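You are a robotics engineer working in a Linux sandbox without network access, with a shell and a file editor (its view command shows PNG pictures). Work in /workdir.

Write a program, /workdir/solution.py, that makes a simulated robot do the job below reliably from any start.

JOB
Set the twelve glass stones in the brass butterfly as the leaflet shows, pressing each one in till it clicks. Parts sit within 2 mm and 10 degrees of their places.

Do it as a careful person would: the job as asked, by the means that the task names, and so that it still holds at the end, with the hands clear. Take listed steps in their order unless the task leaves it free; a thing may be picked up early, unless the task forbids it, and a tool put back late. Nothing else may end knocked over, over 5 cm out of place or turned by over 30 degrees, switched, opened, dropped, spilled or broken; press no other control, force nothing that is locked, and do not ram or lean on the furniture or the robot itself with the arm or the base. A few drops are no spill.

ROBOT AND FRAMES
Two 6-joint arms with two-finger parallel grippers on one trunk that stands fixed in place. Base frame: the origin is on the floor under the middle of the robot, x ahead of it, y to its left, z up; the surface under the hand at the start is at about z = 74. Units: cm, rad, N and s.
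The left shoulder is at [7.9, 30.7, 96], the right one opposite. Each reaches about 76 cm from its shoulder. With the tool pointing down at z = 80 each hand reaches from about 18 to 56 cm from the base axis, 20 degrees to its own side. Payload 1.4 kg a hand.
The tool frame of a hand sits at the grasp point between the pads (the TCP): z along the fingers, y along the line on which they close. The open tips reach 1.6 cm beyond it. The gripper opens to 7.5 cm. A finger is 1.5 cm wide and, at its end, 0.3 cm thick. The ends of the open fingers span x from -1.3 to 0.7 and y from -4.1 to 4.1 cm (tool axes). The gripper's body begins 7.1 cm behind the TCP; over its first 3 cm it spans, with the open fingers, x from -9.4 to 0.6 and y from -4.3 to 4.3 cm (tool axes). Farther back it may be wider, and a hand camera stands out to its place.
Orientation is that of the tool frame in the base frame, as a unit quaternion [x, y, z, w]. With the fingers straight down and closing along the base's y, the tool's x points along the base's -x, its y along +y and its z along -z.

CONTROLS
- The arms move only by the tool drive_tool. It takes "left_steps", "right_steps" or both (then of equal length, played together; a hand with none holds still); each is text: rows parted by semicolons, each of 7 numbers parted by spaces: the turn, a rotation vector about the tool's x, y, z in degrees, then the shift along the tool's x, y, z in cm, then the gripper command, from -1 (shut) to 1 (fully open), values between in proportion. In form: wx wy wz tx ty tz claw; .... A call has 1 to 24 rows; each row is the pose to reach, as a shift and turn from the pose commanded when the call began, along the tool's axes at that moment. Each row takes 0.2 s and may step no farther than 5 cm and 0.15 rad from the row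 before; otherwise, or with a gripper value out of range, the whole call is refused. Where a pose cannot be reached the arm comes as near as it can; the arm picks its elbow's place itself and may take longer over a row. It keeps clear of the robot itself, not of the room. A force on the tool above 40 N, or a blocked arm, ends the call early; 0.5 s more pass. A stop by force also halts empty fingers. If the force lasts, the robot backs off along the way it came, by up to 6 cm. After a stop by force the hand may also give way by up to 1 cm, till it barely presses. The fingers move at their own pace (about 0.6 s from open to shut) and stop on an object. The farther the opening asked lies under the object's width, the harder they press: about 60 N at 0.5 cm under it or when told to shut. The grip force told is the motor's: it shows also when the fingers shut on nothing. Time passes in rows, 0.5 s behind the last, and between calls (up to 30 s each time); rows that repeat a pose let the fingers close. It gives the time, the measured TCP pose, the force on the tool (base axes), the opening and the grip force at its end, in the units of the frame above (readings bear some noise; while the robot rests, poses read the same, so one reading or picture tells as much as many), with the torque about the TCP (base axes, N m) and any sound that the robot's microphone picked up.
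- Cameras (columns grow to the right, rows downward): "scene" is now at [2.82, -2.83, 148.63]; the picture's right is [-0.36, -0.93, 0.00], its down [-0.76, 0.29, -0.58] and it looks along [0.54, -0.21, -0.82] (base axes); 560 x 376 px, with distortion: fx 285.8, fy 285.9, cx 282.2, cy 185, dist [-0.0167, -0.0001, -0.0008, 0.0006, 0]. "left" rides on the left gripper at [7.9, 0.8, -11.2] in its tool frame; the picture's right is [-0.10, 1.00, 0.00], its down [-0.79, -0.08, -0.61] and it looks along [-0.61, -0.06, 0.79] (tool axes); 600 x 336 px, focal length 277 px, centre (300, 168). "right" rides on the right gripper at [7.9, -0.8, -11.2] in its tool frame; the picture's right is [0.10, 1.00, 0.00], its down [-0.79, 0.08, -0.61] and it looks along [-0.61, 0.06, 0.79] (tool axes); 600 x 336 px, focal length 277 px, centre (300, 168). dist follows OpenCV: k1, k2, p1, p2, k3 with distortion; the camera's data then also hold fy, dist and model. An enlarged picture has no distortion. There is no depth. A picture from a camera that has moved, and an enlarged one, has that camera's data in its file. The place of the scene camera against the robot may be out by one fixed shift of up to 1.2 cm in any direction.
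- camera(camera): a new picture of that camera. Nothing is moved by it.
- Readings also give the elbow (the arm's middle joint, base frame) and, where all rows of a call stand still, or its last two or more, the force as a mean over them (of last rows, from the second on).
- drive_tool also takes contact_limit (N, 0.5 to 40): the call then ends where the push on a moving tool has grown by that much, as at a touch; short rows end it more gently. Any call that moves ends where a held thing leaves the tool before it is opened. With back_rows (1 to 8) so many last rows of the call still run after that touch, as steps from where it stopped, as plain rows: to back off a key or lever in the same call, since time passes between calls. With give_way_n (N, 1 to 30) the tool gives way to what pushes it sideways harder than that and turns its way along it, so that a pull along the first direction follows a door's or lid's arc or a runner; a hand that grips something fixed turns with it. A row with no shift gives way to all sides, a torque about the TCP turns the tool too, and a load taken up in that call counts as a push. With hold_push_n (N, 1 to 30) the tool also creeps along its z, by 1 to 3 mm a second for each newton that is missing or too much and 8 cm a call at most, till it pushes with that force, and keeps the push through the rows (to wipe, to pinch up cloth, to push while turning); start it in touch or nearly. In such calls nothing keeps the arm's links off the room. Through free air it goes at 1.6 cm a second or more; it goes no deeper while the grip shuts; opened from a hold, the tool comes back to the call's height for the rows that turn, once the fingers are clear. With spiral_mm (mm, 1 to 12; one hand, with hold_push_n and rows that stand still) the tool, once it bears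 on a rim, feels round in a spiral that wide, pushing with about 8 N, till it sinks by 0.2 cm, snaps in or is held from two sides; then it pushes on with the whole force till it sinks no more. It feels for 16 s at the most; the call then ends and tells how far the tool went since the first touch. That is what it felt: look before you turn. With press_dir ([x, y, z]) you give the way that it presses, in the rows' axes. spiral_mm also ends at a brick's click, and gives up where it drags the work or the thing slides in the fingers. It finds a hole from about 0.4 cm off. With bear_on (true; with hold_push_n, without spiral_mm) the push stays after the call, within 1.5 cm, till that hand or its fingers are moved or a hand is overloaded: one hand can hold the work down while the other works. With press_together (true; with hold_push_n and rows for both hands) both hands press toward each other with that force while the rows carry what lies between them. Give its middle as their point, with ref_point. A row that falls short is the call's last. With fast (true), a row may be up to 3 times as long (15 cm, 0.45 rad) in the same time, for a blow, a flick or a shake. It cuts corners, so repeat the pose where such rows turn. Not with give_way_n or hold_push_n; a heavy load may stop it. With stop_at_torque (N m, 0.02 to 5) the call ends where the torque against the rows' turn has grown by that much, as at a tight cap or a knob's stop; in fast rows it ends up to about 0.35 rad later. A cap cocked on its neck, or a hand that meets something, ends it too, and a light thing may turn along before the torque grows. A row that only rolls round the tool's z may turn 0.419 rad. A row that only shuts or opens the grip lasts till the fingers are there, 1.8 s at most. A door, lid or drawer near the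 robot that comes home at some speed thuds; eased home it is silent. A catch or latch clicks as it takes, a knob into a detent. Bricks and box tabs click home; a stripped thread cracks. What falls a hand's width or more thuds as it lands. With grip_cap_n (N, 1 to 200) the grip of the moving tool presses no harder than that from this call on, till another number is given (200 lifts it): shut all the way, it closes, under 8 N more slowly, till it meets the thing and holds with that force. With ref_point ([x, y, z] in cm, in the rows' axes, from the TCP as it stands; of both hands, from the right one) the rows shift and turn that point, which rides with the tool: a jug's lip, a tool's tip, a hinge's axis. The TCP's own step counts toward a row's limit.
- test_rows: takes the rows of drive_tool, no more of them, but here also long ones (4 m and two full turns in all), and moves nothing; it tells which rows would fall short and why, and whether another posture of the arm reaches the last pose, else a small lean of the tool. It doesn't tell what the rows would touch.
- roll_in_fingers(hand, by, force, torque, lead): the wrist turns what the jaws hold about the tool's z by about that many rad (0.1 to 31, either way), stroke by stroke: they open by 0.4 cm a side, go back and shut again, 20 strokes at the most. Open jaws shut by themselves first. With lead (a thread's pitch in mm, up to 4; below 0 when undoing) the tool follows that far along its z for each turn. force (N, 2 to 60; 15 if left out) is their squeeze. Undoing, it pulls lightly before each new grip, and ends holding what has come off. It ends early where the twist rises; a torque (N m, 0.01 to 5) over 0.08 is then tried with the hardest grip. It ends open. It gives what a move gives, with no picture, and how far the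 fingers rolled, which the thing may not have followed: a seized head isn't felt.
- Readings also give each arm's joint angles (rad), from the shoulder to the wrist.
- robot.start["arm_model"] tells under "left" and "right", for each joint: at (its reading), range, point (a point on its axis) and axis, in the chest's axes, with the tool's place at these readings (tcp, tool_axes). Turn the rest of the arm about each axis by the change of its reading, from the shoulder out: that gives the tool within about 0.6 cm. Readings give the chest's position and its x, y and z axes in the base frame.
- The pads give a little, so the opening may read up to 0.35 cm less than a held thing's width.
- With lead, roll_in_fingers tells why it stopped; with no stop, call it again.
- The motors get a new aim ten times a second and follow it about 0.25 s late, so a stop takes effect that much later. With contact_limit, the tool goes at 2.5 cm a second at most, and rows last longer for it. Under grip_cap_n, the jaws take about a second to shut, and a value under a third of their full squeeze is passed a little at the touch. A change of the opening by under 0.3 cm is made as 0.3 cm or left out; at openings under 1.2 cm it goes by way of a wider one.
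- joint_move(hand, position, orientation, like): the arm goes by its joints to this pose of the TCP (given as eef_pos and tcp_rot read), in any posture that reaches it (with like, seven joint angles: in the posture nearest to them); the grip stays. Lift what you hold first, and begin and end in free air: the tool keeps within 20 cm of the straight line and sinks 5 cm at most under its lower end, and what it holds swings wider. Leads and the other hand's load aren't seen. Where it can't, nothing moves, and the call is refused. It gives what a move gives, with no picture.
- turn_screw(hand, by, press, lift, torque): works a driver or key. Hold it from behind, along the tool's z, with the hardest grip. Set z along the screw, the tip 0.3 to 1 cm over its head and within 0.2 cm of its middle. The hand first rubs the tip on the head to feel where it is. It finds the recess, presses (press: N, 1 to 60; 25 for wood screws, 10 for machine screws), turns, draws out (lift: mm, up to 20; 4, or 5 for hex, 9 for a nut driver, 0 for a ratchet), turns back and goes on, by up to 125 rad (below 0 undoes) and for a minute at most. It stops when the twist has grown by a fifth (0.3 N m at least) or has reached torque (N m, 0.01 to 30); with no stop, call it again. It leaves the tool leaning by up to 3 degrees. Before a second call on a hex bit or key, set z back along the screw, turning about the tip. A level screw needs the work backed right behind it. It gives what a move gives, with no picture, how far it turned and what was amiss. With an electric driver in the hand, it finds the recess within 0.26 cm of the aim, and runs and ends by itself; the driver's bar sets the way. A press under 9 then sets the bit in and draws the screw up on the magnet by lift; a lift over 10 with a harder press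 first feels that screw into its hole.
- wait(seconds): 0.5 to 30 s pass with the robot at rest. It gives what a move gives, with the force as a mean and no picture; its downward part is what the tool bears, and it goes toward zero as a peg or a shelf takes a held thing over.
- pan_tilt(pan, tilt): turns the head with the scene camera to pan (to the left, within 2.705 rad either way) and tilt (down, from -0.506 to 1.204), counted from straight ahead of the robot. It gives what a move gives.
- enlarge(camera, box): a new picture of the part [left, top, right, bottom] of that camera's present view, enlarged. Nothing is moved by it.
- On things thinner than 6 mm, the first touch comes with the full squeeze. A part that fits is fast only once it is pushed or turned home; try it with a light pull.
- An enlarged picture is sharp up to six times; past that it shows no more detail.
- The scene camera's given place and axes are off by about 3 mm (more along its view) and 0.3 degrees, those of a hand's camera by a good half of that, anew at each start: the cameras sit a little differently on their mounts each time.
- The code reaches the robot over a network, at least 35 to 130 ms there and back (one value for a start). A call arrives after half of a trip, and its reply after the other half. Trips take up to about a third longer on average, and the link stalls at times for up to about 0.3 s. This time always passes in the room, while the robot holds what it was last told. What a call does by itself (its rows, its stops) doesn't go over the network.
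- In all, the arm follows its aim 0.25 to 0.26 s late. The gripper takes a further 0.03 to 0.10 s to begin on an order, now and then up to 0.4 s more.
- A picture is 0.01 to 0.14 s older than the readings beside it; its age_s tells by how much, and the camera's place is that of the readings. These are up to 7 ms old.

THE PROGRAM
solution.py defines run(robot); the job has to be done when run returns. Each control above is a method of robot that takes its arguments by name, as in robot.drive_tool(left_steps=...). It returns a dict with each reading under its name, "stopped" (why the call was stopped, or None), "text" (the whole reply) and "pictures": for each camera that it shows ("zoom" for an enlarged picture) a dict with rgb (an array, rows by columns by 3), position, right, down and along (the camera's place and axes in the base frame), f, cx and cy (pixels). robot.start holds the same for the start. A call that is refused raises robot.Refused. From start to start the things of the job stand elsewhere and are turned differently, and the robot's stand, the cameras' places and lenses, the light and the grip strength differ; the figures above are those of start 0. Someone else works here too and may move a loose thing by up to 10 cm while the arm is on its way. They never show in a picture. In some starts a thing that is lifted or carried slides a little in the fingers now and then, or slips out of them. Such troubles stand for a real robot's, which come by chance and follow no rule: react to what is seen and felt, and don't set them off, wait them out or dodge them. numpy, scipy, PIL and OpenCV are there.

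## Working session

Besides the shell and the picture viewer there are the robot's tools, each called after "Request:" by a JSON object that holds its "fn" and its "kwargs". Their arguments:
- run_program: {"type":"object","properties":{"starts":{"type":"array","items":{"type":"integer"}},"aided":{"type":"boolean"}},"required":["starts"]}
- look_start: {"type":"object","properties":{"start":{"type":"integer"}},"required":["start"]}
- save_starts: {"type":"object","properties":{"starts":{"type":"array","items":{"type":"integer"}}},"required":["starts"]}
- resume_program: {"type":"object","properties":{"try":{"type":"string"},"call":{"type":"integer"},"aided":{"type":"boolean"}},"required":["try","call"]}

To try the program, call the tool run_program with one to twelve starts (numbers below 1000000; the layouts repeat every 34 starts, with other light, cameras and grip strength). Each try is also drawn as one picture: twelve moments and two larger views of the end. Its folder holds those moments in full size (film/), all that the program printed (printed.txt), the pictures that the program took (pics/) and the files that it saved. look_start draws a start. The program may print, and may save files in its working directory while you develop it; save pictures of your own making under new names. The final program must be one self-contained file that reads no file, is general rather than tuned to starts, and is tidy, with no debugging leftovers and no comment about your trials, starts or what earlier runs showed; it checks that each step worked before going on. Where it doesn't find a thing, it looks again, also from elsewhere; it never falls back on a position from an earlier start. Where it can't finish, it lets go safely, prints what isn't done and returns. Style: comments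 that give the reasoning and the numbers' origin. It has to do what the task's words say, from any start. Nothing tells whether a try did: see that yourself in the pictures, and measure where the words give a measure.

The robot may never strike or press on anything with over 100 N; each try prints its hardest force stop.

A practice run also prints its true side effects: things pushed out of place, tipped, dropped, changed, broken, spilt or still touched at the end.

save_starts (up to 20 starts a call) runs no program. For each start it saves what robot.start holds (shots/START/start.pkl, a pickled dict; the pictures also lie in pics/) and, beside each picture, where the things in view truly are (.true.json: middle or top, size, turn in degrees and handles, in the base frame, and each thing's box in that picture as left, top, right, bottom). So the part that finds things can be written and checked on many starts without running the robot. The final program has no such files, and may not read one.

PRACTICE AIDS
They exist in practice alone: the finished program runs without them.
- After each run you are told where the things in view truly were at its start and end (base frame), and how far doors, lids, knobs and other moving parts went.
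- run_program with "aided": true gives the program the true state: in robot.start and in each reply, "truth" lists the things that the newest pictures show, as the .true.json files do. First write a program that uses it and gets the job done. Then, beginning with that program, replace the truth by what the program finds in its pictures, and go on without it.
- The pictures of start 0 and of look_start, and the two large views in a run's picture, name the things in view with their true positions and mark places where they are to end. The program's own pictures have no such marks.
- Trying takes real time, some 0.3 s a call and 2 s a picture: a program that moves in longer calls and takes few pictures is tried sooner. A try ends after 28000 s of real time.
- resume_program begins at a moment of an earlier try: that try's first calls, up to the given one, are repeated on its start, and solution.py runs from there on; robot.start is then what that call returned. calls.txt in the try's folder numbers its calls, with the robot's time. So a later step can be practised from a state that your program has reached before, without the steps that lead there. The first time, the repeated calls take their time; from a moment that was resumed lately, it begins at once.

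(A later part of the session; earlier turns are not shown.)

```bash
cd /workdir && wc -l src/*.py && cat src/60_job.py
```

```text
  111 src/10_shapes.py
  199 src/20_views.py
  183 src/30_stones.py
   26 src/35_fingers.py
  164 src/36_chart.py
  245 src/40_arm.py
  210 src/50_bench.py
  538 src/60_job.py
 1676 total


# ---------------------------------------------------------------- taking and putting down stones

GIRDLE = Z * .56          # the middle of a stone's upright sides
LEANS = np.arange(-36, 53, 4) * DEG   # beyond these the gripper's body or its camera meets the table
PLAY = 1.1                # how much wider than a stone the fingers are opened


def grip_pose(lean, height):
    """The tool closing along y, its pads centred over the origin and their lowest point at this height."""
    R = hand_turn(0, lean)
    middle = np.array([np.interp(lean / DEG, [-35, -20, 0, 45], [-.9, -.55, .05, .6]), 0, TIP[2]])
    lowest = min((R @ TIP)[2], (R @ (TIP - 1.2 * X))[2])
    return Pose(R, [-(R @ middle)[0], 0, height - lowest])


def tilt_of(R):
    return np.arccos(np.clip(R[2, 2], -1, 1)) / DEG


def unrest(shape, R):
    """The work left when a stone is let go like this: none upright, one turn on its side, two on its crown.

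    Up to about 40 degrees its weight lies over its foot, so that it drops upright.
    """
    height = -((shape.corners - MIDDLE) @ R[2]).min()
    return np.interp(tilt_of(R), [0, 15, 28, 45, 90, 102, 125, 180], [0, .3, 2, 8, 10, 12, 18, 20]) + 2 * height


class Hands(Bench):
    def __init__(self, robot):
        super().__init__(robot)
        self.load = None                # (arm, stone, its pose in the tool's frame) while one is held
        self.reserved = np.zeros(CELLS.shape[:2], np.uint8)

    def distance(self, arm, point):
        return norm((point - arm.base)[:2])

    def bearing(self, arm, point):
        return np.arctan2(point[1] - arm.base[1], point[0] - arm.base[0])

    def arm_for(self, point):
        """The right arm, unless the point is well out for it and nearer to the left."""
        right, left = self.arms
        return right if self.distance(right, point) < max(56, self.distance(left, point) + 2) else left

    def first_allowed(self, arm, options):
        """Of options (cost, tool pose, ...) the cheapest that the robot agrees to go to."""
        options = sorted((option for option in options if option[0] < np.inf), key=lambda option: option[0])
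        return next((option for option in options[:40] if self.can_go(arm, option[1])), None)

    # -- looking at a stone

    def hover(self, arm, stone):
        """Bring the camera to 16 cm from the stone, with the fingers above it and out of the line of sight."""
        relief, fingers, options = self.relief(stone), hand_points(5, 5), []
        for turn in np.arange(-105, 106, 15) * DEG:
            for lean in LEANS[::2]:
                R = hand_turn(self.bearing(arm, stone.middle) + turn, lean)
                for height in (3.5, 6):
                    pose = Pose(R, stone.middle + Z * height - R @ (TIP + Z - X))
                    options.append((arm.effort(pose) + relief.cost(pose.moved(-Z), fingers) + height / 3, pose))
        option = self.first_allowed(arm, options)
        if option:
            self.go(arm, option[1], 5)
        return option

    def identify(self, stone, view):
        shape = stone.shape
        pose, score = shape.find(view, stone.middle, 1.5)
        colour = likeness(shape.kind, view.sample(view.project(pose(shape.points * .6 + MIDDLE * .4))[None]), view.ground)
        note(' found', shape.kind, pose(MIDDLE), 'tilt %.0f score %.2f colour %.2f' % (tilt_of(pose.R), score, colour.mean()), truth(self, shape.kind, pose(MIDDLE)))
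        if score < .45 or colour.mean() < .3 or any(norm(pose.p - self.seat(bezel)) < 1 for bezel in self.done):
            raise Trouble(f'the {shape.kind} stone is not where it was seen')
        return pose

    def see_held(self, arm, shape, held, view, benefit):
        """The stone's pose in the fingers and its score; it differs from held only for so much benefit."""
        view = copy.copy(view)
        view.pose = arm.mount @ arm.camera
        shown = np.abs(held(shape.points)[:, 1]) < arm.width / 2 - .08   # the pads hide the rest
        fits = [shape.fit(view, held, (), None, shown)]
        fits.append(shape.fit(view, held, (.3, .2, .12, .08, .06, .06), firm(.05, .3), shown))
        # Between the pads it can have slid along them and turned about the line on which they close.
        chance, slid = np.random.default_rng(0), []
        for _ in range(40):
            pose = held.turned(Y * chance.normal(0, .22), held(MIDDLE)).moved(chance.normal(0, [.25, .02, .25]))
            slid.append(shape.fit(view, pose, (.25, .15, .1, .07, .06), firm([.04, .1, .04], [.3, .05, .3]), shown))
        ranks = [fits[0][1] + benefit, fits[1][1]] + [score - .2 for _, score in slid]
        return (fits + slid)[np.argmax(ranks)]

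    # -- planning

    def seating(self, arm, shape, held, places, relief):
        """The cost of setting a stone that is held like this, and the best of its places on the butterfly."""
        width = shape.width(held.R[1])
        fingers, best = hand_points(width, width + PLAY), (np.inf, None)
        if held.inv(fingers)[:, 2].min() < RIM + .08:   # the fingers would land on the rim first
            return best
        for place in places:
            pose = self.fly @ place @ held.inv
            cost = 1.5 * arm.effort(pose)
            if cost < best[0]:
                best = min(best, (cost + relief.cost(pose.moved(.15 * Z), fingers), place), key=lambda way: way[0])
        return best

    def places(self, bezel):
        """All poses that a stone may have in this bezel."""
        kind, seat = BEZELS[bezel]
        return [twin.moved(seat) for twin in self.shapes[kind].twins]

    def grasps(self, arm, stone, pose, bezel):
        """All ways to take the stone, as (cost, tool pose, opening), counting the work that each leaves."""
        shape, relief = stone.shape, self.relief(stone)
        error = relief.error(pose(np.r_[shape.points, shape.corners]))
        tilt, leaves, options = tilt_of(pose.R), {}, []
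        axes = [(side, 0) for side in shape.sides] + [(Z, 1), (-Z, 1)]
        if shape.kind == 'green' and 55 < tilt < 125:   # on its side it offers only its corners
            axes += [(corner, 0) for corner in unit(lifted(shape.plan, 0))]
        for axis, penalty in axes:
            closing = pose.R @ axis
            if abs(closing[2]) > np.sin(32 * DEG):
                continue
            # The fingers close level and turn the stone's faces square to them.
            level = unit(closing * [1, 1, 0])
            squared = pose.turned(np.cross(closing, level) * 1.03, pose(GIRDLE))
            up = Z if 55 < tilt < 125 or axis[2] else squared.R[:, 2] * np.sign(squared.R[2, 2])
            up = unit(up - (up @ level) * level)
            frame = Pose(np.stack([np.cross(level, up), level, up], 1), pose(MIDDLE if axis[2] else GIRDLE))
            width = shape.width(axis)
            opening = max(width, 2 * np.abs((pose(shape.corners) - frame.p) @ level).max()) + PLAY
            fingers = hand_points(width, opening)
            penalty += 6 * closing[2] ** 2 + (shape.kind == 'purple') * (width > 2) + (shape.kind == 'black') * (width > 2) * .5
            slant = np.arcsin(frame.R[2, 0])
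            # An upright stone is taken high enough to clear the rim; others are taken round their middle.
            for lean, shallow in itertools.product(LEANS, (0, .17)):
                tool = frame @ grip_pose(lean - slant, shallow - .35 * (tilt > 55))
                cost = penalty + 6 * shallow + arm.effort(tool)
                if cost < np.inf:
                    cost += relief.cost(tool.moved(-error * Z), fingers)
                if cost < np.inf:
                    held = tool.inv @ squared
                    key = tuple(np.round(np.r_[held.R[:, 2], held(MIDDLE), width], 2))
                    if key not in leaves:
                        leaves[key] = 4 + 2 * stone.moves + min(unrest(shape, hand_turn(0, other) @ held.R)
                                                                + 1.5 * (other - 15 * DEG) ** 2 for other in LEANS)
                        if bezel is not None:
                            leaves[key] = min(leaves[key], self.seating(arm, shape, held, self.places(bezel), relief)[0])
                    cost += 2 * sum(norm(tool.p - old.p) < 1.5 and norm(rotvec(tool.R @ old.R.T)) < .5 for old in self.failures)
                    options.append((cost + leaves[key], tool, opening, held))
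        return options

    def resting_places(self, arm, stone, then):
        """Free spots on the table or the board, within easy reach of this arm and of the arm then."""
        taken = paint(self.reserved.copy(), self.outline(self.fly), 1)
        for other in self.loose:
            if other is not stone:
                paint(taken, other.middle[:2] + polygon(16, 1, 1) * other.shape.radius, 1)
        spots = []
        for ground, height in ((self.chart.table & ~self.chart.board, 0), (self.chart.board, BOARD)):
            room = cv2.distanceTransform(np.pad(ground & ~taken, 1), cv2.DIST_L2, 5)[1:-1, 1:-1] / FINE
            grid = np.s_[::2 * FINE, ::2 * FINE]
            for place, free in zip(CELLS[grid][room[grid] > 2.5], room[grid][room[grid] > 2.5]):
                spot = np.r_[place, self.level + height]
                cost = (abs(self.distance(arm, spot) - 40) / 6 + max(0, self.distance(then, spot) - 48) / 2
                        + max(0, 32 - spot[0]) / 4 + max(0, 5 - free) + norm(spot - arm.pose.p) / 30)
                spots.append((cost, spot))
        chosen = []
        for cost, spot in sorted(spots, key=lambda spot: spot[0]):
            if len(chosen) < 12 and all(norm(spot - other) > 3.5 for _, other in chosen):
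                chosen.append((cost, spot))
        return chosen

    # -- acting

    def pick(self, arm, stone, bezel):
        """Take the stone; False if this arm has no way to."""
        shape = stone.shape
        self.take_up(arm)
        if not self.hover(arm, stone):
            return False
        pose = self.identify(stone, arm.look(stone.middle, 3.2))
        for _ in range(3):
            stone.middle = pose(MIDDLE)
            options = []
            for cost, tool, opening, held in self.grasps(arm, stone, pose, bezel):
                rise = pose(shape.corners)[:, 2].max() + .8 - tool([TIP, TIP - 1.2 * X])[:, 2].min()
                options.append((cost, tool, opening, held, rise))
            option = self.first_allowed(arm, options)
            if not option:
                return False
            cost, tool, opening, held, rise = option
            note('  grasp cost %.1f lean %.0f q' % (cost, -np.arcsin(tool.R[2, 0]) / DEG), arm.solve(tool)[0], 'width %.1f' % shape.width(held.R[1]))
            # A second look from just above the grasp leaves little to the arm's errors.
            self.go(arm, tool.moved(Z * rise), opening)
            arm.settle(tool.moved(Z * rise), within=(.3, .15, .3), tries=2)
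            view = arm.look(stone.middle, 3.2)
            again, score = shape.fit(view, pose, (.4, .3, .2, .12, .08, .06), firm(.08, .5))
            note('  again', again(MIDDLE) - pose(MIDDLE), 'tilt %.0f score %.2f' % (tilt_of(again.R), score))
            if score > .7 and norm(rotvec(again.R @ pose.R.T)) < 12 * DEG:
                break
            again = self.identify(stone, view)
            twin = min((again @ twin for twin in shape.twins), key=lambda twin: norm(rotvec(twin.R @ pose.R.T)))
            if norm(rotvec(twin.R @ pose.R.T)) < 12 * DEG:
                again = twin
                break
            pose = again
        else:
            raise Trouble(f'the views of the {shape.kind} stone disagree')
        tool = tool.turned(Z * rotvec(again.R @ pose.R.T)[2] * (len(shape.twins) < 16), pose(GIRDLE))
        tool = tool.moved(again(GIRDLE) - pose(GIRDLE))
        self.failures.append(tool)
        arm.line(tool, .4)
        arm.settle(tool)
        held = arm.pose.inv @ tool @ held
        held.p[1] -= held(MIDDLE)[1]
        arm.grip(0)
        note('  width %.2f' % arm.width, arm.pose(TIP) - tool(TIP))
        # The pads give, so the opening reads up to 0.35 cm less than the stone's width.
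        if not -.45 < arm.width - shape.width(held.R[1]) < .2:
            raise Trouble(f'the fingers did not take the {shape.kind} stone squarely')
        self.load, stone.taken = (arm, stone, held), tool
        arm.line(arm.pose.moved(Z * 2.5))
        self.check_load(arm.look((arm.pose @ held)(MIDDLE), 3), -1)
        self.failures.pop()
        return True

    def check_load(self, view, benefit):
        arm, stone, held = self.load
        if arm.width < 1:
            raise Trouble(f'the {stone.shape.kind} stone has slipped out')
        seen, score = self.see_held(arm, stone.shape, held, view, benefit)
        note('  held', rel(held, seen), 'score %.2f' % score)
        if score > .4:
            self.load = arm, stone, seen

    def put_down(self, then=None):
        """Put the held stone on a free spot, as nearly upright as the hand can lean."""
        arm, stone, held = self.load
        shape, relief, fingers = stone.shape, self.relief(stone), hand_points(arm.width, arm.width + PLAY)
        leans = sorted(LEANS, key=lambda lean: unrest(shape, hand_turn(0, lean) @ held.R) + 1.5 * (lean - 15 * DEG) ** 2)
        for lean in leans:
            upright = tilt_of(hand_turn(0, lean) @ held.R) < 35
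            options = []
            for cost, spot in self.resting_places(arm, stone, then if upright and then else arm):
                for turn in np.arange(-90, 91, 30) * DEG:
                    R = hand_turn(self.bearing(arm, spot) + turn, lean)
                    lowest = min((held(shape.corners) @ R[2]).min(), (fingers @ R[2]).min() - .1)
                    tool = Pose(R, spot - R @ held(MIDDLE) * [1, 1, 0] - lowest * Z)
                    # A stone that needs another turn needs room for the hand to lean both ways.
                    later = [] if upright else [Pose(rot(Z * (self.bearing(arm, spot) + turn)), spot) @ grip_pose(other, .4)
                                                for other in LEANS[[1, -2]]]
                    options.append((cost + arm.effort(tool) + relief.cost(tool.moved(.2 * Z), fingers)
                                    + sum(min(5, arm.effort(pose) + relief.cost(pose, fingers)) for pose in later), tool))
            option = self.first_allowed(arm, options)
            if option:
                break
        tool = option[1] if option else stone.taken
        note('  put down at', (tool @ held)(MIDDLE), 'lean %.0f tilt %.0f cost %.1f' % (lean / DEG, tilt_of(tool.R @ held.R), option[0] if option else -1))
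        self.go(arm, tool.moved(Z * 1.2))
        # 3 N bend the joints by about 0.8 cm, more than the doubt about the ground's height.
        arm.follow([arm.pushing(tool.moved(Z * up), -force * Z, held(MIDDLE))
                    for up, force in ((.9, 0), (.6, 0), (.3, 0), (0, 0), (0, 1), (0, 2), (0, 2.5), (0, 2.5))])
        stone.middle, stone.moves = (arm.pose @ held)(MIDDLE), stone.moves + 1
        self.release(arm)

    def release(self, arm):
        self.load = None
        arm.ease_to(arm.q)
        arm.grip(arm.width + PLAY)
        arm.line(arm.pose.moved(Z * 3), .8)

    def move(self, stone, bezel=None):
        """Take the stone and set it in the bezel if this grip allows it; else put it down in a better way."""
        setter = self.arm_for(stone.middle if bezel is None else self.seat(bezel))
        first = setter if self.distance(setter, stone.middle) < 57 else self.arm_for(stone.middle)
        for arm in sorted(self.arms, key=lambda arm: arm is not first):
            if self.distance(arm, stone.middle) < 71 and self.pick(arm, stone, bezel):
                if bezel is None or not self.insert(bezel):
                    self.put_down(setter)
                return
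        raise Trouble(f'neither hand can get at the {stone.shape.kind} stone')


# ---------------------------------------------------------------- the job

class Job(Hands):
    def __init__(self, robot):
        super().__init__(robot)
        self.stale = True               # whether the table has to be looked at afresh
        self.home, self.drags = None, 0   # where the butterfly lay before it was first drawn nearer

    def sight(self, arm, bezel, views):
        """The butterfly's pose as the arm, standing where it does, has to take it."""
        seat = BEZELS[bezel][1]
        fly, support = self.see_butterfly(views, seat)
        note('  sight', int(support), fly(seat) - self.fly(seat), (rotvec(fly.R @ self.fly.R.T) / DEG).round(1))
        if support < 100:
            raise Trouble('the butterfly is not where it was seen')
        self.fly = Pose(rot(Z * rotvec(fly.R)[2]), np.r_[fly.p[:2], self.fly.p[2]])
        return fly

    def insert(self, bezel):
        """Set the held stone and press it till it clicks; False, with the stone still held, if that fails."""
        arm, stone, _ = self.load
        shape, places = stone.shape, self.places(bezel)
        for attempt in range(5):
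            cost, place = self.seating(arm, shape, self.load[2], places, self.relief(stone))
            if cost > 7 + 2 * stone.moves:
                note('  no seating', cost)
                return False
            places, above = [place], (self.fly @ place).moved(Z * 1.2) @ self.load[2].inv
            if attempt:
                arm.line(above, .5)
            else:
                note('  seating cost %.1f lean %.0f q' % (cost, -np.arcsin(above.R[2, 0]) / DEG), arm.solve(above)[0])
                self.go(arm, above)
            views = [arm.look(), arm.look(self.seat(bezel) + Z, 4)]
            self.check_load(views[1], .25)
            seat, held = self.sight(arm, bezel, views) @ place, self.load[2]
            arm.clicked = False
            try:
                self.work_in(arm, shape, held, seat, self.leads(arm, stone, seat))
                self.press(arm, seat @ held.inv, held.p)
            finally:
                # Whatever else happens, a stone that has clicked must not be lifted again.
                if arm.clicked:
                    self.done.add(bezel)
                    self.loose.remove(stone)
                    self.load = None
            note('  attempt', attempt, 'clicked', arm.clicked)
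            if arm.clicked:
                self.release(arm)
                return True
        return False

    def leads(self, arm, stone, seat):
        stone.attempts += 1
        ways = [rot(Z * (arm.q[0] + turn * DEG)) @ X for turn in (180, 90, 0, -90)]
        return np.roll(ways, 1 - stone.attempts, 0)

    def work_in(self, arm, shape, held, seat, leads):
        """Bring the stone into its bezel as one does by hand: one corner first, against the wall, then flat.

        The bezel leaves 0.05 cm of play and the arm errs by up to 0.15. Tilted by 0.2 rad and held back by
        0.25 cm, the corner surely lands inside; the forces are low enough not to drag the butterfly far.
        """
        relief, normals = self.relief(self.load[1]), side_normals(shape.plan)
        outward = lifted(unit(normals + np.roll(normals, 1, 0)), 0) @ seat.R.T
        slope = min(.2, .27 / shape.radius) if shape.kind == 'black' else .2
        for lead in leads:
            k = np.argmax(outward @ lead)
            way, corner = outward[k], np.r_[shape.plan[k], 0]

            def at(tilt, back, up):
                return seat.turned(np.cross(Z, way) * slope * tilt, seat(corner)).moved(Z * up - way * .25 * back) @ held.inv

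            if arm.effort(at(1, 1, .4)) + relief.cost(at(1, 1, .6), hand_points(arm.width, arm.width)) < 6:
                break
        else:
            slope = 0
        arm.line(at(1, 1, RIM + .15), .4)
        arm.settle(at(1, 1, RIM + .15), held(corner), (.12, .06, .12), 4)
        path = [(at(1, 1, up), 0 * Z) for up in (RIM + .1, RIM, RIM - .1)]
        path += [(at(1, 1, .15), -force * Z) for force in (.7, 1.4)]
        path += [(at(1, 1 - share, .15), 1.5 * (share * way - Z)) for share in (.3, .6, 1)]
        path += [(at(1, 0, .15), 1.5 * (rot(Z * turn * DEG) @ way - Z)) for turn in (30, 60, 30, -30, -60, -30, 0)]
        path += [(at(1 - share, 0, .15 * (1 - share)), (1.5 - .5 * share) * way - 1.5 * (1 + share) * Z)
                 for share in (.2, .4, .6, .8, 1, 1)]
        path += [(at(0, 0, 0), -3 * Z)] * 2
        arm.follow([arm.pushing(pose, force, held.p) for pose, force in path])

    def press(self, arm, tool, point):
        """Press ever harder till the stone clicks: push fits take up to 25 N, and the robot stops at 40."""
        for force in (10, 16, 22, 27, 31):
            if not arm.clicked and norm(arm.reply[arm.side + '_force']) < 32:
                aim = arm.pushing(tool, -force * Z, point)
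                arm.ease_to(aim + arm.SLACK * np.tanh((aim - arm.q) / .02))
                note('   press', force, arm.clicked, arm.reply[arm.side + '_force'], arm.pose(point) - tool(point))
        arm.ease_to(arm.q)

    def set_stone(self, bezel):
        """One step towards a stone in this bezel; True once it is there."""
        if bezel in self.done or not self.bring_near():
            return bezel in self.done
        kind, seat = BEZELS[bezel][0], self.seat(bezel)
        if not any(stone.shape.kind == kind for stone in self.loose):
            self.search(kind)
        stone = min((stone for stone in self.loose if stone.shape.kind == kind), default=None,
                    key=lambda stone: norm(stone.middle - seat) - 100 * stone.moves)
        if not stone:
            raise Trouble(f'no {kind} stone is to be seen')
        # Other stones must leave room for the fingers, and more room if that was not enough.
        for other in self.loose:
            if other is not stone and norm((other.middle - seat)[:2]) < (
                    other.shape.radius + stone.shape.radius + 1.8 + 2 * max(0, stone.moves - 1)):
                note(' clearing', other.shape.kind)
                self.move(other)
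                return False
        self.move(stone, bezel)
        return bezel in self.done

    # -- moving the butterfly

    def span(self, fly):
        """How far the farthest empty bezel lies from the arm that is nearer to it."""
        seats = fly([seat for bezel, (_, seat) in enumerate(BEZELS) if bezel not in self.done])
        return np.min([norm((seats - arm.base)[:, :2]) for arm in self.arms], 0).max()

    def sweep(self, target):
        swept = np.zeros_like(self.reserved)
        for share in np.linspace(0, 1, 8):
            paint(swept, self.outline(between(self.fly, target, share)), 1)
        return swept

    def in_the_way(self, target):
        new = self.sweep(target) & ~cv2.dilate(self.sweep(self.fly), disc(.4))
        room = cv2.distanceTransform(1 - new, cv2.DIST_L2, 5) / FINE
        return [stone for stone in self.loose if read_chart(room, stone.middle) < stone.shape.radius + .6]

    def bring_near(self):
        """Draw a far butterfly nearer: beyond 60 cm the hand has to lean by over 30 degrees to get there.

        True if it may stay where it is. The more often it has been moved, the more it takes to move it again.
        """
        enough = 60.5 + 1.5 * self.drags
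        if self.span(self.fly) < enough:
            return True
        blocked = cv2.dilate(self.chart.board | self.chart.things | 1 - self.chart.top, disc(.8))
        options = [(self.span(self.fly), self.fly)]
        for x, y, turn in itertools.product(np.arange(-14, 1), np.arange(-12, 13), (-15, 0, 15)):
            target = self.fly.turned(Z * turn * DEG, self.fly.p).moved([x, y, 0])
            cost = max(56, self.span(target)) + .15 * np.hypot(x, y) + .02 * abs(turn)
            if cost < options[0][0] and not any(read_chart(blocked, self.outline(between(self.fly, target, share))).any()
                                                for share in (1, .7, .4)):
                options.append((cost, target))
        options = sorted(options, key=lambda option: option[0])[:60]
        cost, target = min(options, key=lambda option: option[0] + .3 * len(self.in_the_way(option[1])))
        note('span %.1f -> %.1f' % (self.span(self.fly), self.span(target)), target.p - self.fly.p, 'turn %.0f' % (rotvec(target.R @ self.fly.R.T)[2] / DEG), [s.shape.kind for s in self.in_the_way(target)])
        if self.span(self.fly) < self.span(target) + 2:
            return True
        self.reserved = self.sweep(target)
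        try:
            for stone in self.in_the_way(target):
                self.move(stone)
        finally:
            self.reserved[:] = 0
        self.home, self.drags = self.home or self.fly, self.drags + 1
        self.drag(target)
        return False

    def put_back(self):
        """A butterfly that was drawn nearer ends where it lay, well within the 5 cm and 30 degrees allowed."""
        note('off home', self.home and self.fly.p - self.home.p)
        if self.home is None or (norm(self.fly.p - self.home.p) < 3.5 and norm(rotvec(self.fly.R @ self.home.R.T)) < 20 * DEG):
            return True
        self.drag(self.home)
        return False

    def drag(self, target):
        """Slide the butterfly to target, holding it by the outer walls of a bezel."""
        relief, options = self.relief(), []
        for arm, (bezel, (kind, seat)) in itertools.product(self.arms, enumerate(BEZELS)):
            for side, lean in itertools.product(self.shapes[kind].sides, np.array([10, 20, 30]) * DEG):
                grip = Pose(np.stack([np.cross(side, Z), side, Z], 1), seat) @ grip_pose(lean, 0)
                width = self.shapes[kind].width(side) + 2 * (GAP + WALL)
                # A wide bezel near the middle holds the butterfly best against turning.
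                cost = (arm.effort(self.fly @ grip) + arm.effort(target @ grip) + norm(seat) / 10 - width / 3
                        + 2 * (kind == 'purple') + (arm is not self.arms[0]))
                if cost < np.inf:
                    cost += relief.cost((self.fly @ grip).moved(.2 * Z), hand_points(width + .8, width + PLAY)) / 2
                options.append((cost, arm, bezel, grip, width))
        cost, arm, bezel, grip, width = min(options, key=lambda option: option[0])
        note(' drag by', BEZELS[bezel][0], arm.side, 'cost %.1f' % cost)
        if cost == np.inf:
            raise Trouble('no bezel can be taken hold of')
        self.take_up(arm)
        self.go(arm, (self.fly @ grip).moved(2.2 * Z), width + PLAY)
        tool = self.sight(arm, bezel, [arm.look(), arm.look(self.seat(bezel), 4)]) @ grip
        arm.line(tool.moved(.5 * Z), .4)
        arm.settle(tool.moved(.5 * Z))
        arm.follow([arm.pushing(tool.moved(Z * up), -force * Z, TIP) for up, force in ((.3, 0), (.1, 0), (0, 1), (0, 2), (0, 2))])
        arm.grip(width - .5)
        note('  width %.2f of %.2f' % (arm.width, width))
        if abs(arm.width - width) < .35:
            goal = (target @ grip).moved(Z * (tool.p[2] - (target @ grip).p[2]))
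            count = int(max(norm(goal.p - tool.p) / .3, norm(rotvec(goal.R @ tool.R.T)) / .02)) + 2
            arm.follow([arm.pushing(between(tool, goal, share), -1.5 * Z, TIP) for share in np.linspace(0, 1, count)])
        self.release(arm)
        self.survey()

    # -- the whole

    def let_go(self):
        """After trouble: put down what is held, and lift the hands off whatever they touch."""
        if self.load and self.load[0].width > 1:
            self.put_down()
        self.load = None
        for arm in self.arms:
            if arm.pose.p[2] < self.level + 5:
                self.release(arm)

    def persist(self, step, tries):
        """Repeat step till it says that it is done, looking afresh after any trouble."""
        for _ in range(tries):
            try:
                if self.stale:
                    self.let_go()
                    self.survey()
                    self.stale = False
                if step():
                    return True
            except (Trouble, self.robot.Refused) as trouble:
                print(f'Looking afresh: {trouble}.')
                self.stale = True
        return False

    def review(self):
        """Clear the hands away and look over the table; False if the butterfly cannot be seen."""
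        self.stale = True
        return self.persist(lambda: True, 3)

    def run(self):
        if not self.review():
            print('Not done: the butterfly was not found, so no stone is set.')
            return
        for _ in range(2):   # the second round is for what the look after the first finds amiss
            for bezel in range(len(BEZELS)):
                note('== bezel', bezel, BEZELS[bezel][0])
                self.persist(functools.partial(self.set_stone, bezel), 14)
            if not self.review() or len(self.done) == len(BEZELS):
                break
        if not self.persist(self.put_back, 5):
            print('Not done: the butterfly is not back in its place.')
            self.review()
        missing = [kind for bezel, (kind, _) in enumerate(BEZELS) if bezel not in self.done]
        print(f'Not done: stones not set: {", ".join(missing)}.' if missing else 'All twelve stones are set.')
```

```bash
cd /workdir && cat src/40_arm.py
```

```text
# ---------------------------------------------------------------- an arm

def hand_turn(heading, lean):
    """Fingers down, leaning out along heading (the camera's side goes down), closing across it."""
    return rot(Z * heading) @ rot(-Y * lean) @ np.diag([-1., 1, -1])


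def between(a, b, share):
    return Pose(a.R @ rot(share * rotvec(a.R.T @ b.R)), a.p + share * (b.p - a.p))


def eased(count):
    """Shares of a move, row by row, that slow down towards its end."""
    return np.sin(np.arange(1, count + 1) / count * np.pi / 2)


class Trouble(Exception):
    """A step has not gone as planned, so things have to be looked at afresh."""


class Arm:
    UPPER, FORE, ELBOW, WRIST, HAND = 26.41, 25.22, .24, 7.39, np.array([4.4, 0, 16.64])
    LOW = np.array([-2.55, -1.5, .3, -1.5, -1.5, -2.02])
    HIGH = np.array([2.55, 2.02, 3.0, 1.5, 1.5, 2.02])
    SPRING = np.array([8000, 8000, 8000, 1000, 1000, 1000])   # N cm per rad
    SLACK = np.array([.0042, .014, .008, .007, .0065, .009])
    # The right hand as balls (middle, radius), fitted with the body to what test_rows allows: good to ROOM cm.
    BALLS = np.array([(8.8, -.9, -12.1, 2.9), (-3.9, 0, -14.8, 5)]
                     + [(x, side * y, z, radius) for side in (-1, 1)
                        for x, y, z, radius in ((-.3, 1.6, .2, 2.9), (-7.8, 1.9, -6.3, 4.1), (-.3, 3, -4.8, 2.9))])
    ROOM = .6

    def __init__(self, robot, side):
        self.robot, self.side, self.sign = robot, side, 1 if side == 'right' else -1
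        self.base = np.array([6, -30 * self.sign, 96])
        self.offsets, self.shift, self.mount = np.zeros(6), np.zeros(3), Pose()
        self.calibrated = self.parked = self.clicked = False
        self.read(robot.start)
        self.aim, self.opening = self.q.copy(), 7.5
        self.lens = View(robot.start['pictures'][side])
        self.camera = self.nominal(self.q).inv @ self.lens.pose

    # -- kinematics

    def nominal(self, q):
        out = np.array([np.cos(q[0]), np.sin(q[0]), 0])
        across = np.array([-out[1], out[0], 0])
        upper, fore, wrist = (np.sin(t) * out + np.cos(t) * Z for t in (q[1], q[1] + q[2] - self.ELBOW, q[1:4].sum()))
        z = np.cos(q[4]) * wrist + np.sin(q[4]) * across
        x = np.cross(across, wrist)
        x = np.cos(q[5]) * x + np.sin(q[5]) * np.cross(z, x)
        R = np.stack([x, np.cross(z, x), z], 1)
        return Pose(R, self.base + 2 * out + self.UPPER * upper + self.FORE * fore + self.WRIST * wrist + R @ self.HAND)

    def tool(self, q):
        return self.nominal(q + self.offsets).moved(self.shift)

    @property
    def pose(self):
        return self.tool(self.q)

    def solve(self, pose):
        """The joints for this tool pose, and by how much (rad) they stay inside their limits."""
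        x, _, z = pose.R.T
        centre = pose.p - self.shift - pose.R @ self.HAND - self.base
        azimuth = np.arctan2(centre[1], centre[0])
        out = np.array([np.cos(azimuth), np.sin(azimuth), 0])
        across = np.array([-out[1], out[0], 0])
        wrist = unit(z - (z @ across) * across)
        reach = centre - self.WRIST * wrist - 2 * out
        cosine = (reach @ reach - self.UPPER ** 2 - self.FORE ** 2) / (2 * self.UPPER * self.FORE)
        bend = np.arccos(np.clip(cosine, -1, 1))
        shoulder = np.arctan2(reach @ out, reach[2]) - np.arctan2(self.FORE * np.sin(bend), self.UPPER + self.FORE * np.cos(bend))
        pitch = np.arctan2(wrist @ out, wrist[2]) % (2 * np.pi) - shoulder - bend - self.ELBOW
        level = np.cross(across, wrist)
        q = np.array([azimuth, shoulder, bend + self.ELBOW, pitch, np.arcsin(np.clip(z @ across, -1, 1)),
                      np.arctan2(x @ np.cross(z, level), x @ level)]) - self.offsets
        margin = min(np.min(q - self.LOW), np.min(self.HIGH - q)) - max(0, cosine - 1)
        return np.clip(q, self.LOW, self.HIGH), margin

    def effort(self, pose):
        """How awkward this tool pose is: 0 at ease, about 3 at the arm's limits, infinity beyond them.

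        An elbow bent by less than 0.6 rad neither follows its aim nor gives way along the arm.
        """
        q, margin = self.solve(pose)
        if margin < .06 or q[2] < .6:
            return np.inf
        room, lean = self.body_room(q), -np.arcsin(pose.R[2, 0])
        return (2.5 * ramp(q[2], 1.1, .6) ** 2 + ramp(margin, .3, .06) + .15 * q[5] ** 2 + 1.5 * (lean - 15 * DEG) ** 2
                + (np.inf if room < self.ROOM else 3 * ramp(room, 2.5, self.ROOM) ** 2))

    def body_room(self, q):
        """How far the hand stays from the robot: the beam across its front, the panel under it, three columns."""
        x, y, z = self.nominal(q)(self.BALLS[:, :3] * [1, self.sign, 1]).T
        boxes = np.array([[x - 14.9, np.abs(y) - 42.3, np.abs(z - 82.3) - 2.7], [x - 12.1, np.abs(y) - 42.3, z - 85]])
        boxes = np.linalg.norm(np.maximum(boxes, 0), axis=1) + np.minimum(boxes.max(1), 0)
        columns = [np.hypot(x - 2.5, y - middle) - 7.5 for middle in (-30, 0, 30)]
        return (np.r_[boxes, columns] - self.BALLS[:, 3]).min()

    def off_body(self, pose):
        """The pose, moved forward as far as the robot's body asks."""
        for _ in range(12):
            lack = self.ROOM - self.body_room(self.solve(pose)[0])
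            if lack <= 0:
                break
            pose = pose.moved(X * (lack + .2))
        return pose

    def jacobian(self, q, point):
        """Turn and shift (rows) of a point of the tool for a unit turn of each joint (columns)."""
        pose = self.tool(q)
        near = [self.tool(q + 1e-4 * e) for e in np.eye(6)]
        return np.array([np.r_[rotvec(p.R @ pose.R.T), p(point) - pose(point)] for p in near]).T / 1e-4

    # -- moving

    def read(self, reply):
        j = reply[self.side + '_joint angles']
        q = np.array([self.sign * j[0], j[1], j[3], j[4], self.sign * (np.pi / 2 - j[5]), self.sign * j[6]])
        # The tool's position is read more finely than the joints, so it trims them.
        miss = np.array(reply[self.side + '_eef_pos']) - self.nominal(q).p
        self.q = q + np.linalg.lstsq(self.jacobian(q, np.zeros(3))[3:], miss, rcond=.1)[0]
        self.width, self.reply = reply[self.side + '_grip_width'], reply
        self.clicked |= any(sound in str(reply.get('heard')) for sound in ('snap', 'click'))

    def rows(self, aims):
        start = self.nominal(self.aim).inv
        steps = [start @ self.nominal(aim) for aim in aims]
        return {self.side + '_steps': ';'.join(
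            ' '.join(f'{v:.4f}' for v in (*rotvec(step.R) / DEG, *step.p, self.opening / 3.75 - 1)) for step in steps)}

    def allows(self, path):
        """Whether the robot, which knows its own body best, would go along these postures."""
        picked = np.linspace(0, len(path) - 1, min(len(path), 24)).round().astype(int)
        return 'fall short' not in self.robot.test_rows(**self.rows([path[i] for i in picked]))['text']

    def drive(self, aims, opening=None):
        """Play joint aims, one a row; steps too long for a row are divided."""
        self.opening = self.opening if opening is None else float(np.clip(opening, 0, 7.5))
        rows, last = [], self.aim
        for aim in aims:
            a, b = self.nominal(last), self.nominal(aim)
            count = int(max(norm(b.p - a.p) / 4, norm(rotvec(a.R.T @ b.R)) / .12, np.abs(aim - last).max() / .15)) + 1
            rows += [last + (aim - last) * (i + 1) / count for i in range(count)]
            last = aim
        for first in range(0, len(rows), 24):
            self.read(self.robot.drive_tool(**self.rows(rows[first:first + 24])))
            self.aim = rows[first:first + 24][-1]
            if self.reply['stopped']:
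                self.aim = self.q.copy()
                raise Trouble(self.reply['stopped'])
            if 'hand out of reach' in self.reply['text']:
                # The robot's command is now unknown; a move to where the tool stands makes it known again.
                here = self.nominal(self.q)
                self.aim = self.q.copy()
                self.read(self.robot.joint_move(hand=self.side, position=here.p.tolist(),
                                                orientation=Rotation.from_matrix(here.R).as_quat().tolist()))
                raise Trouble('out of reach')

    def follow(self, path, opening=None):
        """Go along joint postures; each joint is aimed ahead by what its friction holds back."""
        path = np.array([self.q, *path])
        ahead = self.SLACK * np.tanh((path[1:] - path[np.maximum(np.arange(len(path) - 1) - 3, 0)]) / .002)
        self.drive(path[1:] + ahead, opening)

    def line(self, goal, step=1.5, opening=None):
        """Go straight to goal at about step cm a row."""
        start = self.pose
        count = int(1.57 * max(norm(goal.p - start.p) / step, norm(rotvec(start.R.T @ goal.R)) / .07)) + 2
        self.follow([self.solve(self.off_body(between(start, goal, share)))[0] for share in eased(count)], opening)

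    def route(self, goal, height):
        """Postures from above the present place to above goal, with the TCP at this height or more."""
        start, end = (self.solve(self.off_body(pose.moved(Z * max(0, height - pose.p[2]))))[0]
                      for pose in (self.pose, goal))
        path = []
        for share in eased(int(np.abs(end - start).max() / .07) + 2):
            q = start + share * (end - start)
            for _ in range(3):
                q[1] -= max(0, height - self.tool(q).p[2]) / 50
            path.append(q if self.body_room(q) > self.ROOM else self.solve(self.off_body(self.tool(q)))[0])
        return path

    def travel(self, goal, height, opening=None):
        path = self.route(goal, height)
        if self.pose.p[2] < height - .5:
            self.line(self.pose.moved(Z * (height - self.pose.p[2])), 2)
        self.follow(path, opening)
        if goal.p[2] < height:
            self.line(goal, 1.5)

    def settle(self, goal, point=TIP, within=(.15, .05, .07), tries=6):
        """Bring the tool's point to its place in goal: within so many cm (radial, across, up)."""
        last = np.zeros(6)
        for attempt in range(tries + 1):
            pose = self.pose
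            error = np.r_[rotvec(goal.R @ pose.R.T), goal(point) - pose(point)]
            axes = rot(Z * self.q[0]).T
            bad = np.abs(axes @ error[3:]) > within
            if attempt == tries or not (bad.any() or abs(error[2]) > .008 or norm(error[:2]) > .03):
                return not bad.any()
            # Elbow and wrist pitch jump by millimetres when they break free, so they rest while the
            # radial error is small; the other four joints creep finely.
            free = np.ones(6) if bad[0] or norm(error[:2]) > .03 else np.array([1, 1, 0, 0, 1, 1])
            weigh = np.diag([3, 3, 10, 1 if free.all() else 0, 1, 1]) @ np.kron(np.eye(2), axes)
            J = weigh @ self.jacobian(self.q, point) * free
            change = np.linalg.solve(J.T @ J + np.diag([.5, .5, 5, 5, 5, .5]), J.T @ weigh @ error)
            way = np.sign(change) * (np.abs(change) > .0004)
            lead = np.where(way * last > 0, way * np.clip(way * (self.aim - self.q), .7 * self.SLACK, 2.5 * self.SLACK),
                            way * .85 * self.SLACK)
            self.ease_to(self.q + change + lead)
            last = way

    def pushing(self, goal, force, point):
        """The aim at which the joint springs hold the tool at goal while its point exerts force (N)."""
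        q = self.solve(goal)[0]
        return q + self.jacobian(q, point)[3:].T @ force / self.SPRING

    def ease_to(self, aim):
        self.drive([self.aim + (aim - self.aim) * share for share in eased(4)])

    def grip(self, opening):
        self.drive([self.aim] * 2, opening)

    # -- looking

    def look(self, point=None, half=None):
        """A hand picture, whole or so many cm to each side of point, placed in the world."""
        box = zoom_box(self.lens, self.pose @ self.mount @ self.camera, point, half)
        view = View(self.robot.enlarge(camera=self.side, box=box)['pictures']['zoom'])
        view.pose = self.pose @ self.mount @ self.nominal(self.q).inv @ view.pose
        return view


def zoom_box(lens, pose, point, half):
    """The part of a camera's picture, in its own proportions, that shows half cm round point."""
    if point is None:
        return [0, 0, *map(int, lens.size)]
    lens.pose = pose
    reach = lens.size / 2 * np.clip(half * lens.scale(point) / (lens.size[1] / 2), 1 / 6, 1)
    middle = np.clip(lens.project(point), reach, lens.size - reach)
    return [int(round(v)) for v in (*(middle - reach), *(middle + reach))]
```

```bash
cd /workdir && cat src/50_bench.py
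```

```text
# ---------------------------------------------------------------- the bench: what is where, and safe moves

class Stone:
    """A loose stone and about where its middle is."""

    def __init__(self, shape, middle):
        self.shape, self.middle = shape, middle
        self.moves = self.attempts = 0   # how often it has been put down, and tried in a bezel
        self.taken = None                # the tool's pose where it was last picked up


class Bench:
    """Places are kept as the scene camera sees them; each arm learns to go by those."""

    def __init__(self, robot):
        self.robot, self.butterfly = robot, Butterfly()
        self.shapes = {kind: Shape(kind) for kind in PLANS}
        self.arms = [Arm(robot, 'right'), Arm(robot, 'left')]
        self.level, self.lens, self.fly, self.chart = 74., None, None, None
        self.loose, self.done = [], set()

    def outline(self, fly):
        return fly(lifted(self.butterfly.outline, 0))

    def seat(self, bezel):
        return self.fly(BEZELS[bezel][1])

    # -- the scene camera

    def look(self, point=None, half=None):
        box = zoom_box(self.lens, self.lens.pose, point, half)
        return View(self.robot.enlarge(camera='scene', box=box)['pictures']['zoom'])

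    def find_butterfly(self, view):
        """The pose of the largest butterfly-shaped patch of brass in the view, or None."""
        grid = np.stack(np.meshgrid(np.arange(15, 90, .5), np.arange(-60, 50, .5), [self.level]), -1)[:, :, 0]
        brass = ramp(brassness(view.sample(view.project(grid))), .35, .55)
        guesses = []
        for yaw in np.arange(0, 360, 5) * DEG:
            shape = np.zeros((71, 71), np.float32)
            cv2.fillPoly(shape, [np.int32(self.butterfly.outline @ rot(Z * yaw)[:2, :2].T * 2 + 35.5)], 1)
            template = (2 * shape - cv2.dilate(shape, np.ones((7, 7)))) / shape.sum()
            _, best, _, (column, row) = cv2.minMaxLoc(cv2.matchTemplate(brass, template, cv2.TM_CCORR))
            guesses.append((best, Pose(rot(Z * yaw), grid[row + 35, column + 35] + Z * PLATE)))
        best, pose = max(guesses, key=lambda guess: guess[0])
        # Its apparent size gives the table's height the first time; after that the height is kept.
        doubt = firm([.003, .003, .1], [1.5, 1.5, .001 if self.chart else 1.5])
        pose, support, _ = self.butterfly.fit([self.look(pose.p, 13)], pose, (1.2, .8, .5, .3, .2, .15, .15), doubt)
        note('butterfly', round(best, 2), int(support), pose.p, rotvec(pose.R)[2] / DEG)
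        return Pose(rot(Z * rotvec(pose.R)[2]), pose.p) if best > .45 and support > 80 else None

    def survey(self):
        """With the arms out of the way, find the butterfly, the free ground and the loose stones."""
        for arm in self.arms:
            self.park(arm)
        # The first way of the head takes in the table between the arms; the others are for a second look.
        for pan, tilt in ((-.22, 1), (.25, .9), (-.6, .9)):
            if self.lens is None:
                self.robot.pan_tilt(pan=pan, tilt=tilt)
                self.lens = View(self.robot.camera(camera='scene')['pictures']['scene'])
            whole = self.look()
            fly = self.find_butterfly(whole)
            if fly:
                break
            self.lens = None
        else:
            raise Trouble('the butterfly is not to be seen')
        self.fly, self.level = fly, fly.p[2] - PLATE
        views = [whole] + [self.look(np.array([x, y, self.level]), 12) for x in (26, 43, 61) for y in (-38, -10, 18)]
        self.chart, self.loose = Chart(views, self.level, self.outline(fly)), []
        if self.done:
            view = self.look(fly.p, 13)
            self.done = {bezel for bezel in self.done if not self.is_empty(bezel, view)}
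        self.gather(self.chart.blobs(views), self.look, sure=.6)

    def is_empty(self, bezel, view):
        """Whether brass shows where the top of this bezel's stone should be."""
        kind, seat = BEZELS[bezel]
        points = self.fly(lifted(PLANS[kind] * .5, 1) + seat)
        brass = np.median(brassness(view.sample(view.project(points)[None])))
        note('  bezel', bezel, 'brass %.2f' % brass) if brass > .3 else None
        return brass > .5

    def lacking(self, kind):
        return (sum(other == kind and bezel not in self.done for bezel, (other, _) in enumerate(BEZELS))
                > sum(stone.shape.kind == kind for stone in self.loose))

    def gather(self, blobs, look, sure):
        """Take the best blobs for the stones not yet found; those under sure must stand a close look."""
        for strength, kind, place in blobs:
            middle, shape = np.r_[place, self.level + 1], self.shapes[kind]
            known = [stone.middle for stone in self.loose] + [self.seat(bezel) for bezel in self.done]
            if self.lacking(kind) and all(norm(place - other[:2]) > 1.2 for other in known):
                if strength > sure or shape.find(look(middle, 3), middle, .8)[1] > .5:
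                    self.loose.append(Stone(shape, middle))
                    note('  stone', kind, place, round(strength, 2))

    def search(self, kind):
        """Look for a missing stone with the hand cameras, first along the strip that the robot's front hides."""
        for x in (27, 42):
            for arm in self.arms:
                for y in (-42, -24, -6):
                    goal = Pose(hand_turn(arm.sign * 80 * DEG, 0), [x, y * arm.sign, self.level + 15])
                    if arm.effort(goal) < np.inf:
                        self.take_up(arm)
                        self.go(arm, goal, 7.5)
                        views = [arm.look()]
                        self.gather(Chart(views, self.level, self.outline(self.fly)).blobs(views), arm.look, sure=1)
                        if not self.lacking(kind):
                            return

    # -- the hand cameras

    def see_butterfly(self, views, pivot=np.zeros(3), rough=False):
        """The butterfly as this posture of the arm has it, and the support for that."""
        if not rough:
            return self.butterfly.fit(views, self.fly, (.7, .45, .28, .2, .12, .08), firm([.01, .01, .05], .5), pivot)[:2]
        reaches = (2, 1.5, 1, .7, .5, .28, .2, .12, .1)
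        fits = [self.butterfly.fit(views, self.fly.moved([x, y, 0]), reaches, firm(.07, 1.5))[:2]
                for x, y in ((0, 0), (2, 0), (-2, 0), (0, 2), (0, -2))]
        return max(fits, key=lambda fit: fit[1])

    def calibrate(self, arm):
        """Learn the errors of the arm's joints from views of the butterfly, and its camera's from the fingers."""
        sights, views = [], []
        toward = self.fly.p - arm.base
        bearing, out = np.arctan2(toward[1], toward[0]), unit(toward * [1, 1, 0])
        for turn, lean, back, height in ((0, 20, 8, 16), (-45, 25, 4, 10), (0, 35, 16, 11), (45, 25, 4, 10), (0, 5, 7, 9)):
            goal = Pose(hand_turn(bearing + turn * DEG, lean * DEG))
            goal.p = self.fly.p - out * back + Z * height - goal.R[:, 2] * [5, 5, 0]
            while arm.solve(goal)[1] < .2 and (goal.p - arm.base) @ out > 25:
                goal.p -= out
            goal.p[2] += max(0, 4 - self.relief().room(goal(np.r_[HAND_BODY, hand_points(0, 7.5)])))
            self.go(arm, goal, 7.5)
            view = arm.look()
            seen, support = self.see_butterfly([view], rough=True)
            view.pose = arm.camera
            views.append(view)
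            if support > 120:
                sights.append((arm.q, self.fly @ seen.inv @ arm.pose @ arm.mount))
            arm.mount = see_fingers(views, arm.width).inv

            def misses(x):
                arm.offsets, arm.shift = x[:6], x[6:]
                pairs = [(arm.tool(q) @ arm.mount, true) for q, true in sights]
                return np.concatenate([np.r_[rotvec(a.R @ b.R.T) / .003, (a.p - b.p) / .15] for a, b in pairs]
                                      + [x[:6] / [.012, .012, .012, .04, .04, .04], x[6:] / .7])

            best = least_squares(misses, np.r_[arm.offsets, arm.shift], loss='soft_l1')
            arm.offsets, arm.shift = best.x[:6], best.x[6:]
        note('calibrated', arm.side, len(sights), (best.x[:6] / DEG).round(1), best.x[6:], arm.mount.p, np.abs(best.fun[:-9]).max().round(1) if sights else '')
        # A sight that disagrees by ten times the usual scatter means that the butterfly was moved meanwhile.
        if len(sights) < 4 or np.abs(best.fun[:-9]).max() > 10:
            arm.offsets, arm.shift = np.zeros(6), np.zeros(3)
            raise Trouble('the hand camera does not find the butterfly where it was')
        arm.calibrated = True

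    # -- moving

    def relief(self, without=None):
        things = self.chart.heights.copy()
        for stone in self.loose:
            paint(things, stone.middle[:2] + polygon(16, 1, 1) * (stone.shape.radius + .2), 0)
        ground = paint(np.float32(self.chart.board) * BOARD, self.outline(self.fly), PLATE)
        for bezel, (kind, seat) in enumerate(BEZELS):
            paint(ground, self.fly(lifted(grown(PLANS[kind], GAP + WALL), 0) + seat), PLATE + RIM)
            paint(ground, self.fly(lifted(grown(PLANS[kind], -.1), 0) + seat), PLATE + TALL * (bezel in self.done))
        heights = ground
        for stone in self.loose:
            if stone is not without:
                top = read_chart(ground, stone.middle) + TALL + .5
                ring = stone.middle[:2] + polygon(16, 1, 1) * stone.shape.radius
                heights = np.maximum(heights, paint(np.zeros_like(heights), ring, float(top)))
        return Relief(heights + self.level, things + self.level)

    def passage(self, arm, goal):
        """The lowest height at which the arm can swing to goal, so that a stone that slips has not far to fall."""
        if not self.chart:
            return self.level + 18
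        relief, points = self.relief(), np.r_[HAND_BODY, hand_points(0, 5), [TIP + .8 * Z]]
        margin = 1.3 if arm.calibrated else 4
        for height in self.level + np.arange(4, 22, 1.):
            if all(relief.room(arm.tool(q)(points)) > margin for q in arm.route(goal, height)):
                break
        return height

    def can_go(self, arm, goal):
        path = arm.route(goal, self.passage(arm, goal))
        descent = [arm.off_body(between(arm.tool(path[-1]), goal, share)) for share in (.25, .5, .75, 1)]
        return arm.allows(path + [arm.solve(pose)[0] for pose in descent])

    def go(self, arm, goal, opening=None):
        arm.parked = False
        arm.travel(goal, self.passage(arm, goal), opening)

    def park(self, arm):
        """Put the arm out to its side, where it neither hides the table nor meets the other arm."""
        if not arm.parked:
            self.go(arm, Pose(hand_turn(-1.1 * arm.sign, 0), [18, -55 * arm.sign, 98]))
            arm.parked = True

    def take_up(self, arm):
        """Make this the arm that works."""
        for other in self.arms:
            if other is not arm:
                self.park(other)
        if not arm.calibrated:
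            self.calibrate(arm)
```

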